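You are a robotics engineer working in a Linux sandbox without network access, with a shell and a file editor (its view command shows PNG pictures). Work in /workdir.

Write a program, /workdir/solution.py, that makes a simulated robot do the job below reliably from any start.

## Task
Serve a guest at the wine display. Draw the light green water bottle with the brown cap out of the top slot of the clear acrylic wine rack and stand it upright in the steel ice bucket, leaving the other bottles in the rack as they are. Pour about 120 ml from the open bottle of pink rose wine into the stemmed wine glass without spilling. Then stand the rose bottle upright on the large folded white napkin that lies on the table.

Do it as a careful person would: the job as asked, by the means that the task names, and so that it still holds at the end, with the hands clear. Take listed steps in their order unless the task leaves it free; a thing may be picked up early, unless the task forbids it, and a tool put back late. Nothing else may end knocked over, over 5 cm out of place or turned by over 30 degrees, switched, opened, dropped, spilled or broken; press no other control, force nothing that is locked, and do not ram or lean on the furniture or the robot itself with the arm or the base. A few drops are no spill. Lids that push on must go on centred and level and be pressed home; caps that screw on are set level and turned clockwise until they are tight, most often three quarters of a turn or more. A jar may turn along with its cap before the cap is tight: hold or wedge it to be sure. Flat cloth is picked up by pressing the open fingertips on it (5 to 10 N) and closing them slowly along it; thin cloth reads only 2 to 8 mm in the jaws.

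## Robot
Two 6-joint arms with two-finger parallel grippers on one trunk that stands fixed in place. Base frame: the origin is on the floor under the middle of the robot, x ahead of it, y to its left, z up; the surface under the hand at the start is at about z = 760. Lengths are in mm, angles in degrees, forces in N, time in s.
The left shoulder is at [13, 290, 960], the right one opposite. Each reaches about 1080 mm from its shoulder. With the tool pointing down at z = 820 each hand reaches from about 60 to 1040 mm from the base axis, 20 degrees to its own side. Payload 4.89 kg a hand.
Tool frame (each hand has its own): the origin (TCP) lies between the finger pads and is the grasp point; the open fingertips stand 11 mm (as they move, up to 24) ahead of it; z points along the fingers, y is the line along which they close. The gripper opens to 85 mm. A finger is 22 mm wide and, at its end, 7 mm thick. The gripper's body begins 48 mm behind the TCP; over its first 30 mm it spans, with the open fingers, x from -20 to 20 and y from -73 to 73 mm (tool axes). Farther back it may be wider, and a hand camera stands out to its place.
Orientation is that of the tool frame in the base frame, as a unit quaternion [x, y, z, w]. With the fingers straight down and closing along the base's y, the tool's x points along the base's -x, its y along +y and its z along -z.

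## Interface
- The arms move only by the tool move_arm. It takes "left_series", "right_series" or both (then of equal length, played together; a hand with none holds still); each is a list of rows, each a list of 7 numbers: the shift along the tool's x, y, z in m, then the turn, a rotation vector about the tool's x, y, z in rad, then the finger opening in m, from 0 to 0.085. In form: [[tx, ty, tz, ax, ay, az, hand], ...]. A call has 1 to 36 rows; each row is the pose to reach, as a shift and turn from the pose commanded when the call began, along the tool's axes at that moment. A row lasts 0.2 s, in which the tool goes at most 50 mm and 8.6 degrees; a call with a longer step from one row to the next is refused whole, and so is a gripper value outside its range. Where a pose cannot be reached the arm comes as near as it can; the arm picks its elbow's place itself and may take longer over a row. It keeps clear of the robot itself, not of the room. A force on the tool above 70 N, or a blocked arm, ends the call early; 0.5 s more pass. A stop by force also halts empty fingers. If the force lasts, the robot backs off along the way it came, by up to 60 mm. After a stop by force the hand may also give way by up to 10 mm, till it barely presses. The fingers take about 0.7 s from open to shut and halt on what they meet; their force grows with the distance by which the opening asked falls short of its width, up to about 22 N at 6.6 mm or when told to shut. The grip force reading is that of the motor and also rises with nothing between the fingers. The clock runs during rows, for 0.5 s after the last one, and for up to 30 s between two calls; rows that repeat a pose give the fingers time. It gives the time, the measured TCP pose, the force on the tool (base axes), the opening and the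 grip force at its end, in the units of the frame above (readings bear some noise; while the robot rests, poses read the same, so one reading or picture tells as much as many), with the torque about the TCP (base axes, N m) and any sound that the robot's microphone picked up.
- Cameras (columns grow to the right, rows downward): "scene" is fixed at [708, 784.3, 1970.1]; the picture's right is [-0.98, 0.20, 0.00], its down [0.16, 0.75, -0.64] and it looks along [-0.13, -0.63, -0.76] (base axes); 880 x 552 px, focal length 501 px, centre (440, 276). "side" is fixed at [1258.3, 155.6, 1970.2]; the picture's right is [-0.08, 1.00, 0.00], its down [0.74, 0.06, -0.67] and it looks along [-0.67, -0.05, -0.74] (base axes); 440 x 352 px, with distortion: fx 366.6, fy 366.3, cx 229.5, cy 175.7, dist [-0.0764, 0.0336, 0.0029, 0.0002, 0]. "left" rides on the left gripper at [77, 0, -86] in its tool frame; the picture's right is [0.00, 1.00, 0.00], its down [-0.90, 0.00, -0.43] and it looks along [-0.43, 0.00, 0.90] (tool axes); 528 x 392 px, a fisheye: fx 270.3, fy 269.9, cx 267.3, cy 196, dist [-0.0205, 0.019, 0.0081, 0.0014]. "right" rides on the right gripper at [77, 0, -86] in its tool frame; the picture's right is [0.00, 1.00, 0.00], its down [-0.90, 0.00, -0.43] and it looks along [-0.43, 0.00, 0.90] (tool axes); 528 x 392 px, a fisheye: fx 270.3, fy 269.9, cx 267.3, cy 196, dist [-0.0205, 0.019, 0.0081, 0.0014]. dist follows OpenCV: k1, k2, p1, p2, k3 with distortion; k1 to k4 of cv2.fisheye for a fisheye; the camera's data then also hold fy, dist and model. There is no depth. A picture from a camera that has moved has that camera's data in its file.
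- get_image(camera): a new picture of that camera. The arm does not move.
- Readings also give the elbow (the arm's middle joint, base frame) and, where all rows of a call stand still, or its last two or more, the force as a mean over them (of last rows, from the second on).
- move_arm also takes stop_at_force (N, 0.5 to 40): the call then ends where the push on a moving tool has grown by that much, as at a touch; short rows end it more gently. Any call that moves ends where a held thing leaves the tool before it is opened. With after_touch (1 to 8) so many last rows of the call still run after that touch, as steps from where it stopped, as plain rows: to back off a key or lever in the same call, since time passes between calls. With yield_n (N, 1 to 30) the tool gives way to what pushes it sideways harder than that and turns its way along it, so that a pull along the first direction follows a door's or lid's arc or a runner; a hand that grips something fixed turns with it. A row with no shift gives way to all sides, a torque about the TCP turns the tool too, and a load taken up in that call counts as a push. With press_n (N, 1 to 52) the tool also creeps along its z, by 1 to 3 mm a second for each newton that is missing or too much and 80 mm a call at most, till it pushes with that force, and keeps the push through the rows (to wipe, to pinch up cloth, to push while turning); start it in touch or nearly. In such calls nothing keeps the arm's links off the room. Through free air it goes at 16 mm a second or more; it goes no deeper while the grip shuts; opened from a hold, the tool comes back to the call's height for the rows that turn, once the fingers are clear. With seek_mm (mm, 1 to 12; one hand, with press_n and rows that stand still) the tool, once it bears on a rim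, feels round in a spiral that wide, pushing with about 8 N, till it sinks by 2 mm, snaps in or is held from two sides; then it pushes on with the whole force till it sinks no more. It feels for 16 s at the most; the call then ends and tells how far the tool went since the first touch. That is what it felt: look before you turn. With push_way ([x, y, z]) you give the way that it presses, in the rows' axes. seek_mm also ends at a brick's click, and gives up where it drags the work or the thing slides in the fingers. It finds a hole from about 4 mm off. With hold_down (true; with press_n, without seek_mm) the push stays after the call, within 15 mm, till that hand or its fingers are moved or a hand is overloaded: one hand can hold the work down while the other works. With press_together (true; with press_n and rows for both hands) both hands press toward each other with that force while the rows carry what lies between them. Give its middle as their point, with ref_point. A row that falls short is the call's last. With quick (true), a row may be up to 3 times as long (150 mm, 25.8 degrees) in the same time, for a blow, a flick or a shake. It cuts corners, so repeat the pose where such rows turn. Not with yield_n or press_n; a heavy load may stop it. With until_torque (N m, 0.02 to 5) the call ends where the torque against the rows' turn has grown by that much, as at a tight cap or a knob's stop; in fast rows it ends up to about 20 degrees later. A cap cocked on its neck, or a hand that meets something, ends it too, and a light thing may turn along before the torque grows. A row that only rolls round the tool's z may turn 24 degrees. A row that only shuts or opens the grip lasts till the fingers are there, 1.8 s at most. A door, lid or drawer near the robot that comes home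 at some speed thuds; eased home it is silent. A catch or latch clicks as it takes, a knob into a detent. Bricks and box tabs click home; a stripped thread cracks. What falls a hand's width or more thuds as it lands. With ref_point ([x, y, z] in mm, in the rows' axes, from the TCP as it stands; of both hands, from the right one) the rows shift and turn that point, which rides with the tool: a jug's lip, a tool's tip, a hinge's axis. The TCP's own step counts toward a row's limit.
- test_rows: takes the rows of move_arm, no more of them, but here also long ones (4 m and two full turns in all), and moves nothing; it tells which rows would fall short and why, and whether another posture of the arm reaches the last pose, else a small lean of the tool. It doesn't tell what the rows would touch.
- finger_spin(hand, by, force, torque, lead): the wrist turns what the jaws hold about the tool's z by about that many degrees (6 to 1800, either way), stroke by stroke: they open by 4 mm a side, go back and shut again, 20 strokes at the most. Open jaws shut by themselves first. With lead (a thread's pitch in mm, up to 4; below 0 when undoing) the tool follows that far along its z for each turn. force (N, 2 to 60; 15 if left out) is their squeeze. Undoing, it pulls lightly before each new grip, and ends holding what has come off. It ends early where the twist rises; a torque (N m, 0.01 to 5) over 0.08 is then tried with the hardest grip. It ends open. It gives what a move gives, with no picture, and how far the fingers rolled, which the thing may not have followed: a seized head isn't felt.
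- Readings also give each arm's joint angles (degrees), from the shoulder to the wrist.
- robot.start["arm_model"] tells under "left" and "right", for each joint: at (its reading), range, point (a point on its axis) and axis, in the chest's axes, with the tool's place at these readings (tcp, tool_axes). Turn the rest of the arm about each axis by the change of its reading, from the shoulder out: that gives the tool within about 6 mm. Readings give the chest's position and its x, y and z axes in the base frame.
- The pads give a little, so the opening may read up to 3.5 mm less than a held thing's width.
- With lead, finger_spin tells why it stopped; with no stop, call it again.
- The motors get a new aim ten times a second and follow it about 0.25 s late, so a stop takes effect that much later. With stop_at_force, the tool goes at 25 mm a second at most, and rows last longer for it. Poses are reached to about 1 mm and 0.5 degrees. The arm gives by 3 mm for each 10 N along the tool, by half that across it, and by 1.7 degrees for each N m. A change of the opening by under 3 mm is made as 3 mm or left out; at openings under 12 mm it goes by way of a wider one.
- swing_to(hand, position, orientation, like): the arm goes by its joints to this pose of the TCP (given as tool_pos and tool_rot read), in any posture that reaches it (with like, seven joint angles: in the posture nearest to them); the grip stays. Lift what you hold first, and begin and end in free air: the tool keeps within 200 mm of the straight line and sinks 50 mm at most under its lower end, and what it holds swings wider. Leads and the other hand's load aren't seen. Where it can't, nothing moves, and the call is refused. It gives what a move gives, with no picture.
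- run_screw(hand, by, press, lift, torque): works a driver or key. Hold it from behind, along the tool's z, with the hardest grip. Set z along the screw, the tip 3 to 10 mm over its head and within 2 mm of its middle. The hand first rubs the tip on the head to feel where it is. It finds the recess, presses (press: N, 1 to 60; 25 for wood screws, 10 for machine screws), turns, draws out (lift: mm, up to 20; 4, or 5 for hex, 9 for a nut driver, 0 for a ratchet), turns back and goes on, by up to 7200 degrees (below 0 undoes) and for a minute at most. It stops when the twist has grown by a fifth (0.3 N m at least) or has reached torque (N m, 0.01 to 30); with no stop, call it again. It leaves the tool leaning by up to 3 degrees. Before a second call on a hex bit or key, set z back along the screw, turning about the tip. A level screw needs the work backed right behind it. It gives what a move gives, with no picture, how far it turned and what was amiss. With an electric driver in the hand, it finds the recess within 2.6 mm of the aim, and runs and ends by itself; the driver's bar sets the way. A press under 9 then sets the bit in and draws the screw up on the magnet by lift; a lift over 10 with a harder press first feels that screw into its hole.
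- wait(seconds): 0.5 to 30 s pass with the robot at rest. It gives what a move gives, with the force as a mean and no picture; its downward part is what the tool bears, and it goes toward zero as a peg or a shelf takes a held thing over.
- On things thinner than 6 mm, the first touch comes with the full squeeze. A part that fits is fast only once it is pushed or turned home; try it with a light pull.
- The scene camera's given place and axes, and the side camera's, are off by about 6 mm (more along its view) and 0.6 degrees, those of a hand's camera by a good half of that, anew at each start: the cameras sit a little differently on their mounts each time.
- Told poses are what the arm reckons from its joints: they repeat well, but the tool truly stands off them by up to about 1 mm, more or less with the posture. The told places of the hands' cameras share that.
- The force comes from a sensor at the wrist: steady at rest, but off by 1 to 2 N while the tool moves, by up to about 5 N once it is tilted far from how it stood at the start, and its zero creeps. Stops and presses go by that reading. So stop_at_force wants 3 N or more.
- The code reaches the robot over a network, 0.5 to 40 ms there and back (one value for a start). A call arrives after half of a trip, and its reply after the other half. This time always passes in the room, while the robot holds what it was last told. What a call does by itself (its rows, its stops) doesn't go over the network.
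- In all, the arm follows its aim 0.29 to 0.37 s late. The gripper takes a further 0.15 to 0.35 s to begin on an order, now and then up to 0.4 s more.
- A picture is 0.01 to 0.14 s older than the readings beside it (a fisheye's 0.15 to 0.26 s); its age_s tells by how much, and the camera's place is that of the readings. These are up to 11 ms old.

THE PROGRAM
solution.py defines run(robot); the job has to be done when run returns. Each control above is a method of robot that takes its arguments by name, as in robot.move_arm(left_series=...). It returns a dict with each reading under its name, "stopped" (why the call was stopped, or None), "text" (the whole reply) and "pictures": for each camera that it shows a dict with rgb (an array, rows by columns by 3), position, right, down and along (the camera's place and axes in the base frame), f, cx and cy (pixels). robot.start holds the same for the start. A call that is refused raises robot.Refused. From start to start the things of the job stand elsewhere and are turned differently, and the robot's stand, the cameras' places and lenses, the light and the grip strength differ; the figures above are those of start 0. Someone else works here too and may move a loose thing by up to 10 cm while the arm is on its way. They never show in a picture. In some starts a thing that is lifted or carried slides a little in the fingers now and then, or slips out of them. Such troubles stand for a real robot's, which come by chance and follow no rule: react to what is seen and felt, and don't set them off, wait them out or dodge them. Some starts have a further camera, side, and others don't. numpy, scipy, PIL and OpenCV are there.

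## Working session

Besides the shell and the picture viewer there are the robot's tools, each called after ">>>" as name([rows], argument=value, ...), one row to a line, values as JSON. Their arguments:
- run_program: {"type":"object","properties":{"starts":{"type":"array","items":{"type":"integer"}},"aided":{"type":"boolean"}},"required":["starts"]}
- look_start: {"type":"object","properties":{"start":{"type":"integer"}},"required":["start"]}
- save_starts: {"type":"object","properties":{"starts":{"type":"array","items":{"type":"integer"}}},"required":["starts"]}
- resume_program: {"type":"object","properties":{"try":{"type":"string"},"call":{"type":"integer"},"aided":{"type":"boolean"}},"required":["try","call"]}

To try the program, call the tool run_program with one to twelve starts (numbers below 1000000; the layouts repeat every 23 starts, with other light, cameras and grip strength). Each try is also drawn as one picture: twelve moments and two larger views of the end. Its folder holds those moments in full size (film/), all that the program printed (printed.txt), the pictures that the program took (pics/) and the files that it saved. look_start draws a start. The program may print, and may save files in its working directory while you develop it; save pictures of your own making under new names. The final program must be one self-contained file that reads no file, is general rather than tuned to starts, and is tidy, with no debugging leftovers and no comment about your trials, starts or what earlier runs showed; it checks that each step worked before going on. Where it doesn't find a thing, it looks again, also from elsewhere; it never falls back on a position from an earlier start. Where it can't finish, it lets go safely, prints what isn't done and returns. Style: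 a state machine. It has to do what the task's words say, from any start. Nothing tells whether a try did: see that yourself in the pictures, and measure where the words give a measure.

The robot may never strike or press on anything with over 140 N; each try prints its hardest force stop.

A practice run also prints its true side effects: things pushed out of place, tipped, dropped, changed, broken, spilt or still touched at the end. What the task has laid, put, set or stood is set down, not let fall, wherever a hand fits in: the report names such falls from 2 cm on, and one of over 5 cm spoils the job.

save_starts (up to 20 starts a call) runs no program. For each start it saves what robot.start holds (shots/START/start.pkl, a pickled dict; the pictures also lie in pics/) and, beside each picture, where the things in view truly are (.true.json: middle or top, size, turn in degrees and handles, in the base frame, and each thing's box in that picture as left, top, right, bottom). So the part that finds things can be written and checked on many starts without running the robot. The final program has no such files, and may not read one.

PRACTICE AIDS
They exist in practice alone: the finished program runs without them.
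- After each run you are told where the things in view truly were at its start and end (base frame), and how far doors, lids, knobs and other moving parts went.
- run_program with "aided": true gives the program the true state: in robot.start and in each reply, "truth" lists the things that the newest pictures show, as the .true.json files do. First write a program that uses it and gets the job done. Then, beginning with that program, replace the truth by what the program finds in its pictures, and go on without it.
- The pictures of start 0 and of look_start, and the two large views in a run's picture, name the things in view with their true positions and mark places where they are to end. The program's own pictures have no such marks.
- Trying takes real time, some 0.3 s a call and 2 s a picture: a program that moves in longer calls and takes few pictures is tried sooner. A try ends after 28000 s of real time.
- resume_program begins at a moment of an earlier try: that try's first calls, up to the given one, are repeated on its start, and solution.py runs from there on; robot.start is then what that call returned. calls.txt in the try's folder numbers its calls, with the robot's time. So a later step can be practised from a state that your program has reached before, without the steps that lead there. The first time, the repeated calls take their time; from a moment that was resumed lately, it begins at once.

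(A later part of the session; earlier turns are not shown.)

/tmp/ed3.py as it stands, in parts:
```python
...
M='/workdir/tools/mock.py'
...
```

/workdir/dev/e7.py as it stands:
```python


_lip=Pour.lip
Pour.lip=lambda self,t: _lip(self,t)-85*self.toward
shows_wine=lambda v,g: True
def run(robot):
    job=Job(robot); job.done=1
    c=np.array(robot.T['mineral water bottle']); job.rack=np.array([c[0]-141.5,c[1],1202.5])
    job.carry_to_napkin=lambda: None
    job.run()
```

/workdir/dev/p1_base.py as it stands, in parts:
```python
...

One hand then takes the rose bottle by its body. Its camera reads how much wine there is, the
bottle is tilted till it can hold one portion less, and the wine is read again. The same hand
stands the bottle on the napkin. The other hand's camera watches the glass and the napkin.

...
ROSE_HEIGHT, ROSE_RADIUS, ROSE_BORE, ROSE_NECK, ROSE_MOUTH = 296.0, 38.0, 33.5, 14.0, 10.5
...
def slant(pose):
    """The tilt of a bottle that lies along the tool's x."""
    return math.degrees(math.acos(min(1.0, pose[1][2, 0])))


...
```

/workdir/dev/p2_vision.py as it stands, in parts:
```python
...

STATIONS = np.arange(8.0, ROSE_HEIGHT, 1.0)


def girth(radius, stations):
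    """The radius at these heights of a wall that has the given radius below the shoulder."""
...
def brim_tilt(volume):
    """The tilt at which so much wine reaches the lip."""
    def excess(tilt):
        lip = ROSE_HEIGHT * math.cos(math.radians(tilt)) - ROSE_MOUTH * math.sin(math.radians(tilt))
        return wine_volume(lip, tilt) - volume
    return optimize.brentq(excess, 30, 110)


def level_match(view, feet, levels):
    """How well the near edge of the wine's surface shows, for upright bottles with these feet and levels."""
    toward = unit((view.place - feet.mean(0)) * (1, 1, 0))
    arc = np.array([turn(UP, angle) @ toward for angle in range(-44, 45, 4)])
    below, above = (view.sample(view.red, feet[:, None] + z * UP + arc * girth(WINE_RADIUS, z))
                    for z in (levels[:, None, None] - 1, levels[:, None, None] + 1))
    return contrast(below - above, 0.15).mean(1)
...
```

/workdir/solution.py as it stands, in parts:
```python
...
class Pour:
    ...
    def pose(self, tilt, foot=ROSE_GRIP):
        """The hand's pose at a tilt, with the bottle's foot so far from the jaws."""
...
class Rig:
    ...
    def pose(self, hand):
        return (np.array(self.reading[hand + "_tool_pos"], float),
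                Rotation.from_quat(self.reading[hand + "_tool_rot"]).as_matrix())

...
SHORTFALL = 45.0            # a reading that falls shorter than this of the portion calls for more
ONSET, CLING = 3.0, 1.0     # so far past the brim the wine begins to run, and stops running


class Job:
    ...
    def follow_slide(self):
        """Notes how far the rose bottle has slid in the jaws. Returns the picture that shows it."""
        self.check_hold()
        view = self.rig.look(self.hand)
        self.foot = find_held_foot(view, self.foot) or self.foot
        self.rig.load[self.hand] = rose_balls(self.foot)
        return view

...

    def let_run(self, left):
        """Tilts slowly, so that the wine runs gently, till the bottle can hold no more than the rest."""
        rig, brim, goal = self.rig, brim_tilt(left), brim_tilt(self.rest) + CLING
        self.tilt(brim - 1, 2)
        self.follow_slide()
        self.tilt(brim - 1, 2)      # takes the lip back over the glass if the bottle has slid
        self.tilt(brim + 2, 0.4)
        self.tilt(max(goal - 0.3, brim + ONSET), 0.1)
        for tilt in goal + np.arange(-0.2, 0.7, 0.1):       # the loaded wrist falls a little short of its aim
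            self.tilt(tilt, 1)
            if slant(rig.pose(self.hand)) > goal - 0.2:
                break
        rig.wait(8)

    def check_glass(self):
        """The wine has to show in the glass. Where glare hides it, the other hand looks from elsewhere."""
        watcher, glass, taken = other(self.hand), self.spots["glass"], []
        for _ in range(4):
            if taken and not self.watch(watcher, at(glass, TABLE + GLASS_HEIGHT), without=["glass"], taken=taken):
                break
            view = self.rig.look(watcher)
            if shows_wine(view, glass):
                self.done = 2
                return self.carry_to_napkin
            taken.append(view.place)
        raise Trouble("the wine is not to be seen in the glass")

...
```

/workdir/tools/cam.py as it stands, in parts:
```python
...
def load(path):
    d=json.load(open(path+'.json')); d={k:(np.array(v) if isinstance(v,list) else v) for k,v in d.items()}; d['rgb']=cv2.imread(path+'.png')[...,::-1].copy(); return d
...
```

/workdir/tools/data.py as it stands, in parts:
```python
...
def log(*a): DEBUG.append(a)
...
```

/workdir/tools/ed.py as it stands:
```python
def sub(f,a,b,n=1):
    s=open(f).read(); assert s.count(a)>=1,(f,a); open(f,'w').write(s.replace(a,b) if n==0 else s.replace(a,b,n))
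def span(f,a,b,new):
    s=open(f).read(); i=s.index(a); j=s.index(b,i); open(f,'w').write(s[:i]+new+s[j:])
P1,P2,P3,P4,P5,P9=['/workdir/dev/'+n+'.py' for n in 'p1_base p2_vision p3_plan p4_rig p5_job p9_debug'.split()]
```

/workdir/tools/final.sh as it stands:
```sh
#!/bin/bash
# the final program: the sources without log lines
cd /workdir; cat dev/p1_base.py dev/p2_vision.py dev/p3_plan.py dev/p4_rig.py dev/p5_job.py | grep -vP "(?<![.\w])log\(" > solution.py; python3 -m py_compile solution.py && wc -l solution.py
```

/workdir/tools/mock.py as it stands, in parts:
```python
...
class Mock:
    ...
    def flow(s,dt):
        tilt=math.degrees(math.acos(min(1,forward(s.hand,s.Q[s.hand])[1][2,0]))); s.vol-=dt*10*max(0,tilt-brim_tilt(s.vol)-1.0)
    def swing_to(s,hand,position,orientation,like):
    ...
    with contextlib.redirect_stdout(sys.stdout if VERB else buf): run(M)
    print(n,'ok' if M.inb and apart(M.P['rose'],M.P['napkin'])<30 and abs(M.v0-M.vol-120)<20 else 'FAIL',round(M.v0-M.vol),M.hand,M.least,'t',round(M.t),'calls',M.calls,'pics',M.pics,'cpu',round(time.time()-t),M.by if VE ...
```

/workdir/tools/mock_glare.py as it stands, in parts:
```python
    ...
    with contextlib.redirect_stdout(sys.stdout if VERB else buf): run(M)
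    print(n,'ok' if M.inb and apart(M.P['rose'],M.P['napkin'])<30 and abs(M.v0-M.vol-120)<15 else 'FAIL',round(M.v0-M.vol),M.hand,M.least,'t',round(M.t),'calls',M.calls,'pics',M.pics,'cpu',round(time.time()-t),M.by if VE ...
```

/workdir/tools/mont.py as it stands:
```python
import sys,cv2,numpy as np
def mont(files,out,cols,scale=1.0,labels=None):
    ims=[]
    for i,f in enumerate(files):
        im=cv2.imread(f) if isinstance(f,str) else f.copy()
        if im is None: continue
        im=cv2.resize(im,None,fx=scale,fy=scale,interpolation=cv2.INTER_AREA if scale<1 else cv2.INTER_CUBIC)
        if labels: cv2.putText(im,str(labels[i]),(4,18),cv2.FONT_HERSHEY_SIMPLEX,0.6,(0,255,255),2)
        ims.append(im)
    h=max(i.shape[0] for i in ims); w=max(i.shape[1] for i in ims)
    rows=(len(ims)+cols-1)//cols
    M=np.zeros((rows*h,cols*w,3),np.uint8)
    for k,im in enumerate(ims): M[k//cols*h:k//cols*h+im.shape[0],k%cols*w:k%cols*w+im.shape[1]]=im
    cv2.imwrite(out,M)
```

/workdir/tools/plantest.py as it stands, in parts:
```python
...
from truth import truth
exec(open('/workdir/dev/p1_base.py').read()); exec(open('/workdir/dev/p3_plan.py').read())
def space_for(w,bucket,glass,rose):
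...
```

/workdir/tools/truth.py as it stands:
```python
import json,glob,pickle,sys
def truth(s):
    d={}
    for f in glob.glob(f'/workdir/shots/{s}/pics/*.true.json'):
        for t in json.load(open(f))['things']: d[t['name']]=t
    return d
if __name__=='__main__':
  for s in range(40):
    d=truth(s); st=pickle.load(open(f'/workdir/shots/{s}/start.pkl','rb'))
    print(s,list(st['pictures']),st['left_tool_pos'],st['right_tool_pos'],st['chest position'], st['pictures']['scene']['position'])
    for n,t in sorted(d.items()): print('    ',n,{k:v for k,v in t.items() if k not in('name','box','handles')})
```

View /workdir/v/flow.png

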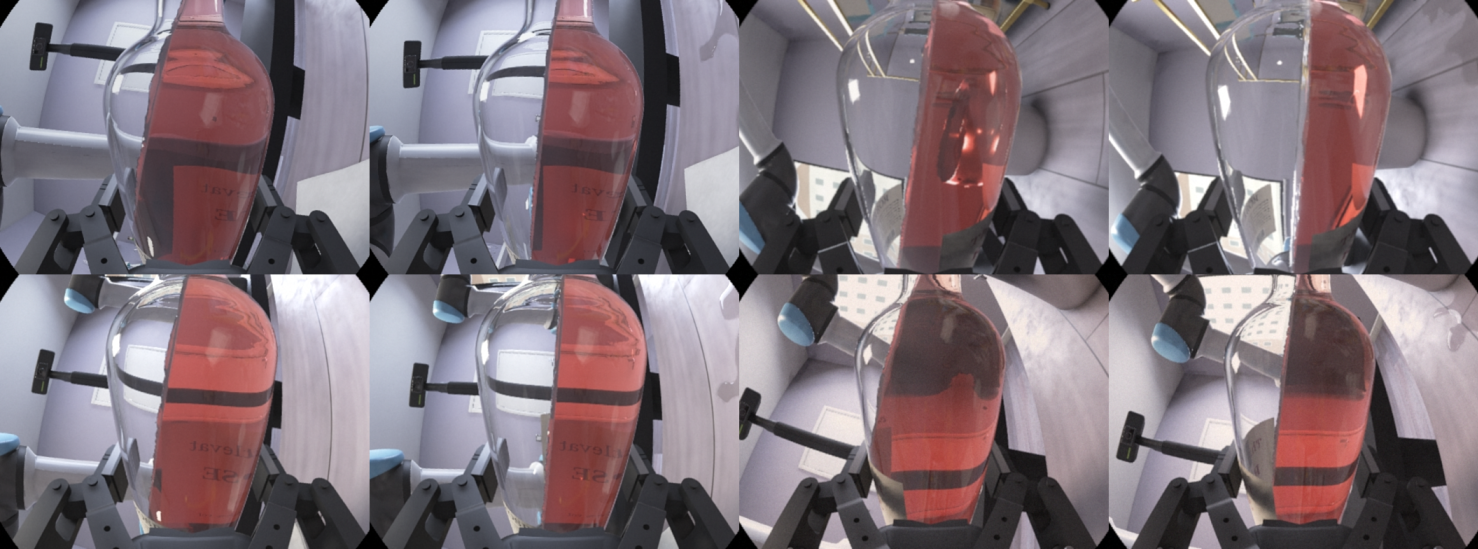

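```bash
cd /workdir && sed -n 30,60p runs/027_start13/calls.txt | tr '\n' ';'; cat > /tmp/g.py <<'E'
exec(open('/workdir/tools/data.py').read())
VV=np.arange(300,720,5.); BB=np.array([brim_tilt(v) for v in VV]); BT=lambda v: np.interp(v,VV,BB)
true={1:122,2:127,3:122,4:118,7:111,8:120,10:118,13:144,14:114,15:108,18:103,22:106}
H=[]
for s,t in true.items():
    L=open(f'/workdir/runs/027_start{s}/log.txt').read().split('\n')
    g,f=[float(x) for x in [l for l in L if l.startswith('final')][0].split()[1:]]
    V0=float([l for l in L if l.startswith('V0')][0].split()[1]); b=brim_tilt(V0)
    cr=[float(l.split()[2]) for l in L if l.startswith('creep')]
    C=[l.split() for l in open(f'/workdir/runs/027_start{s}/calls.txt')]; C=[(float(c[1]),c[3]) for c in C if len(c)>3 and c[2]=='s']
    w=[i for i in range(1,len(C)) if C[i][1]=='wait' and C[i][0]-C[i-1][0]>7][0]
    tc=[C[w-len(cr)+i][0] for i in range(len(cr))]; te=C[w-len(cr)-1][0]
    n=1+int(abs(max(g-.3,b+3)-b-2)/0.1); k=math.ceil(n/36); t0=C[w-len(cr)-1-k][0]
    T=[t0-2,t0,te-.3]+[x for t_ in tc for x in (t_-.5,t_-.3)]; A=[b-1,b+1.85,g+cr[0]]; prev=g+cr[0]
    for c in cr: A+=[prev,g+c]; prev=g+c
    T+=[C[w][0]+.5,C[w][0]+.9]; A+=[f,f-5]
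    H.append((f'27/{s}',V0,np.array(T),np.array(A),t))
D=pickle.load(open('/tmp/flow.pkl','rb'))
for s,t in {3:136,4:141,8:146,10:148}.items():
    R=D[s]; H.append((f'28/{s}',R[0,5],np.append(R[:,0]-.3,R[-1,0]+1),np.append(R[:,1],R[-1,1]-5),t))
def sim(V0,T,A,k,c,p,curve=False):
    V=V0; out=[]; ts=np.arange(T[0],T[-1],.1)
    for a in np.interp(ts,T,A): V-=.1*k*max(0,a-BT(V)-c)**p; out.append(V0-V)
    return (ts,np.array(out)) if curve else V0-V
pickle.dump(H,open('/tmp/H.pkl','wb'))
def res(x,p=None):
    k,c=x[:2]; p=p or x[2]
    r=[sim(V0,T,A,k,c,p)-t for _,V0,T,A,t in H]
    for (n,V0,T,A,t),s in zip(H[12:],D):
        ts,o=sim(V0,T,A,k,c,p,True); R=D[s]; m=np.interp(R[:,0]-.2,ts,o); z=(V0-R[:,3]); z=z-z[:2].mean(); z=z*o[-1]/z[-3:].mean(); r+=list(.5*(m-z)[2:])
    return np.array(r)
for p in (1,1.5,2,2.5):
    o=optimize.least_squares(lambda x:res(x,p),[6,.6]); r=res(o.x,p); print('\np',p,o.x.round(3).tolist(),'true sd %.1f mean %.1f curve rms %.1f'%(r[:16].std(),r[:16].mean(),2*r[16:].std()),r[:16].round())
print([round(h[1]) for h in H])
E
python3 /tmp/g.py
```

```text
30 55.9 s get_image;31 56.9 s move_arm;32 61.2 s move_arm;33 62.7 s wait;34 62.7 s get_image;35 62.8 s get_image;36 64.8 s move_arm;37 66.3 s wait;38 66.3 s get_image;39 68.1 s move_arm;40 68.1 s get_image;41 69.1 s move_arm;42 71.4 s move_arm;43 79.0 s move_arm;44 79.9 s move_arm;45 80.8 s move_arm;46 81.7 s move_arm;47 82.6 s move_arm;48 83.5 s move_arm;49 92.0 s wait;50 92.0 s get_image;51 93.9 s move_arm;52 95.5 s wait;53 95.5 s get_image;54 97.6 s move_arm;55 101.3 s move_arm;56 101.4 s get_image;
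p 1 [7.025, 0.804] true sd 5.5 mean -0.8 curve rms 8.4 [ -4.  -2.  -4. -11.   5.   4.   2.  -7.  -3.   2.   4.   3.   2.   7.   2. -12.]

p 1.5 [5.553, 0.643] true sd 5.8 mean -1.0 curve rms 8.6 [ -5.  -3.  -6. -12.   4.   2.   0.  -9.  -4.   1.   3.   2.   5.   9.   5.  -9.]

p 2 [3.713, 0.446] true sd 6.1 mean -1.2 curve rms 9.1 [ -5.  -4.  -7. -13.   3.   1.  -1. -10.  -4.   1.   2.   1.   6.  10.   6.  -7.]

p 2.5 [2.19, 0.234] true sd 6.3 mean -1.4 curve rms 9.5 [ -6.  -5.  -7. -13.   3.   1.  -1. -10.  -4.   0.   2.   1.   7.  11.   6.  -6.]
[621, 633, 657, 504, 579, 599, 684, 660, 567, 533, 531, 553, 657, 506, 598, 685]
```

```bash
cd /workdir && cp solution.py dev/solution_before_flow.py && grep -n "def brim_tilt" -A8 dev/p2_vision.py && cat > /tmp/e.py <<'E'
exec(open('/workdir/tools/ed.py').read())
sub(P2,'''    return optimize.brentq(excess, 30, 110)
''','''    return optimize.brentq(excess, 30, 110)


def drained(volume, start, end, seconds):
    """What is left of a volume when the bottle has turned evenly from one tilt to another in so many seconds."""
    for tilt in np.linspace(start, end, 25):
        volume -= seconds / 25 * FLOW * max(0.0, tilt - brim_tilt(volume) - CLING)
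    return volume
''')
sub(P2,'''STATIONS = np.arange(8.0, ROSE_HEIGHT, 1.0)
''','''STATIONS = np.arange(8.0, ROSE_HEIGHT, 1.0)
ONSET, CLING = 3.0, 0.8     # so far past the brim the wine is sure to run, and stops running
FLOW = 7.0                  # so much runs out in a second for each further degree
''')
sub(P5,'''ONSET, CLING = 3.0, 1.0     # so far past the brim the wine begins to run, and stops running
''','''OVERTILT = 0.5              # the wrist may stick this far short of its aim
AFTERFLOW = 5.0             # so much runs out while the bottle comes back up
''')
span(P5,'    def let_run','    def check_glass','''    def let_run(self, left):
        """Tilts slowly, so that the wine runs gently, and holds till by the measured tilts only the rest is left."""
        rig, brim, goal = self.rig, brim_tilt(left), brim_tilt(self.rest) + CLING + OVERTILT
        self.tilt(brim - 1, 2)
        self.follow_slide()
        self.tilt(brim - 1, 2)      # takes the lip back over the glass if the bottle has slid
        self.tilt(brim + 2, 0.4)
        for aim in max(goal, brim + ONSET) + np.arange(0, 0.6, 0.02):
            tilt, clock = slant(rig.pose(self.hand)), rig.reading["clock"]
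            self.tilt(aim, 0.1)
            left = drained(left, tilt, slant(rig.pose(self.hand)), rig.reading["clock"] - clock)
            log('creep',float(rig.reading["clock"]),slant(rig.pose(self.hand))-goal,left-self.rest)
            if left < self.rest + AFTERFLOW:
                break

''')
sub(P5 if False else '/workdir/dev/p1_base.py','''One hand then takes the rose bottle by its body. Its camera reads how much wine there is, the
bottle is tilted till it can hold one portion less, and the wine is read again. The same hand
stands the bottle on the napkin. The other hand's camera watches the glass and the napkin.''',
'''One hand then takes the rose bottle by its body. Its camera reads how much wine there is, the
bottle is held tilted till one portion has run out, and the wine is read again. The same hand
stands the bottle on the napkin. The other hand's camera watches the glass and the napkin.''')
sub('/workdir/tools/mock.py','s.vol-=dt*10*max(0,tilt-brim_tilt(s.vol)-1.0)','s.vol-=dt*7*max(0,tilt-brim_tilt(s.vol)-0.8)')
sub('/workdir/tools/mock.py','abs(M.v0-M.vol-120)<20','abs(M.v0-M.vol-120)<15')
E
python3 /tmp/e.py && bash tools/final.sh && awk 'length>120' solution.py | wc -l; python3 tools/mock.py 0 1 2 3 4 5 6 7; bash tools/exp.sh dev/e7.py
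```

```text
212:def brim_tilt(volume):
213-    """The tilt at which so much wine reaches the lip."""
214-    def excess(tilt):
215-        lip = ROSE_HEIGHT * math.cos(math.radians(tilt)) - ROSE_MOUTH * math.sin(math.radians(tilt))
216-        return wine_volume(lip, tilt) - volume
217-    return optimize.brentq(excess, 30, 110)
218-
219-
220-def level_match(view, feet, levels):
1390 solution.py
0
0 ok 120 right (1, 'take_body', 'right') t 229 calls 123 pics 30 cpu 2  [] 
1 ok 121 right (1, 'take_body', 'right') t 212 calls 116 pics 30 cpu 2  [] 
2 ok 124 right (1, 'take_body', 'right') t 200 calls 111 pics 30 cpu 2  [] 
3 ok 122 right (1, 'take_body', 'right') t 202 calls 112 pics 30 cpu 2  [] 
4 ok 120 right (1, 'take_body', 'right') t 222 calls 116 pics 30 cpu 2  [] 
5 ok 120 right (1, 'take_body', 'right') t 220 calls 117 pics 32 cpu 3  [] 
6 ok 120 left (1, 'take_body', 'right') t 224 calls 121 pics 30 cpu 2  [] 
7 ok 120 right (1, 'take_body', 'right') t 203 calls 110 pics 30 cpu 2  [] 
1458 solution.py
```

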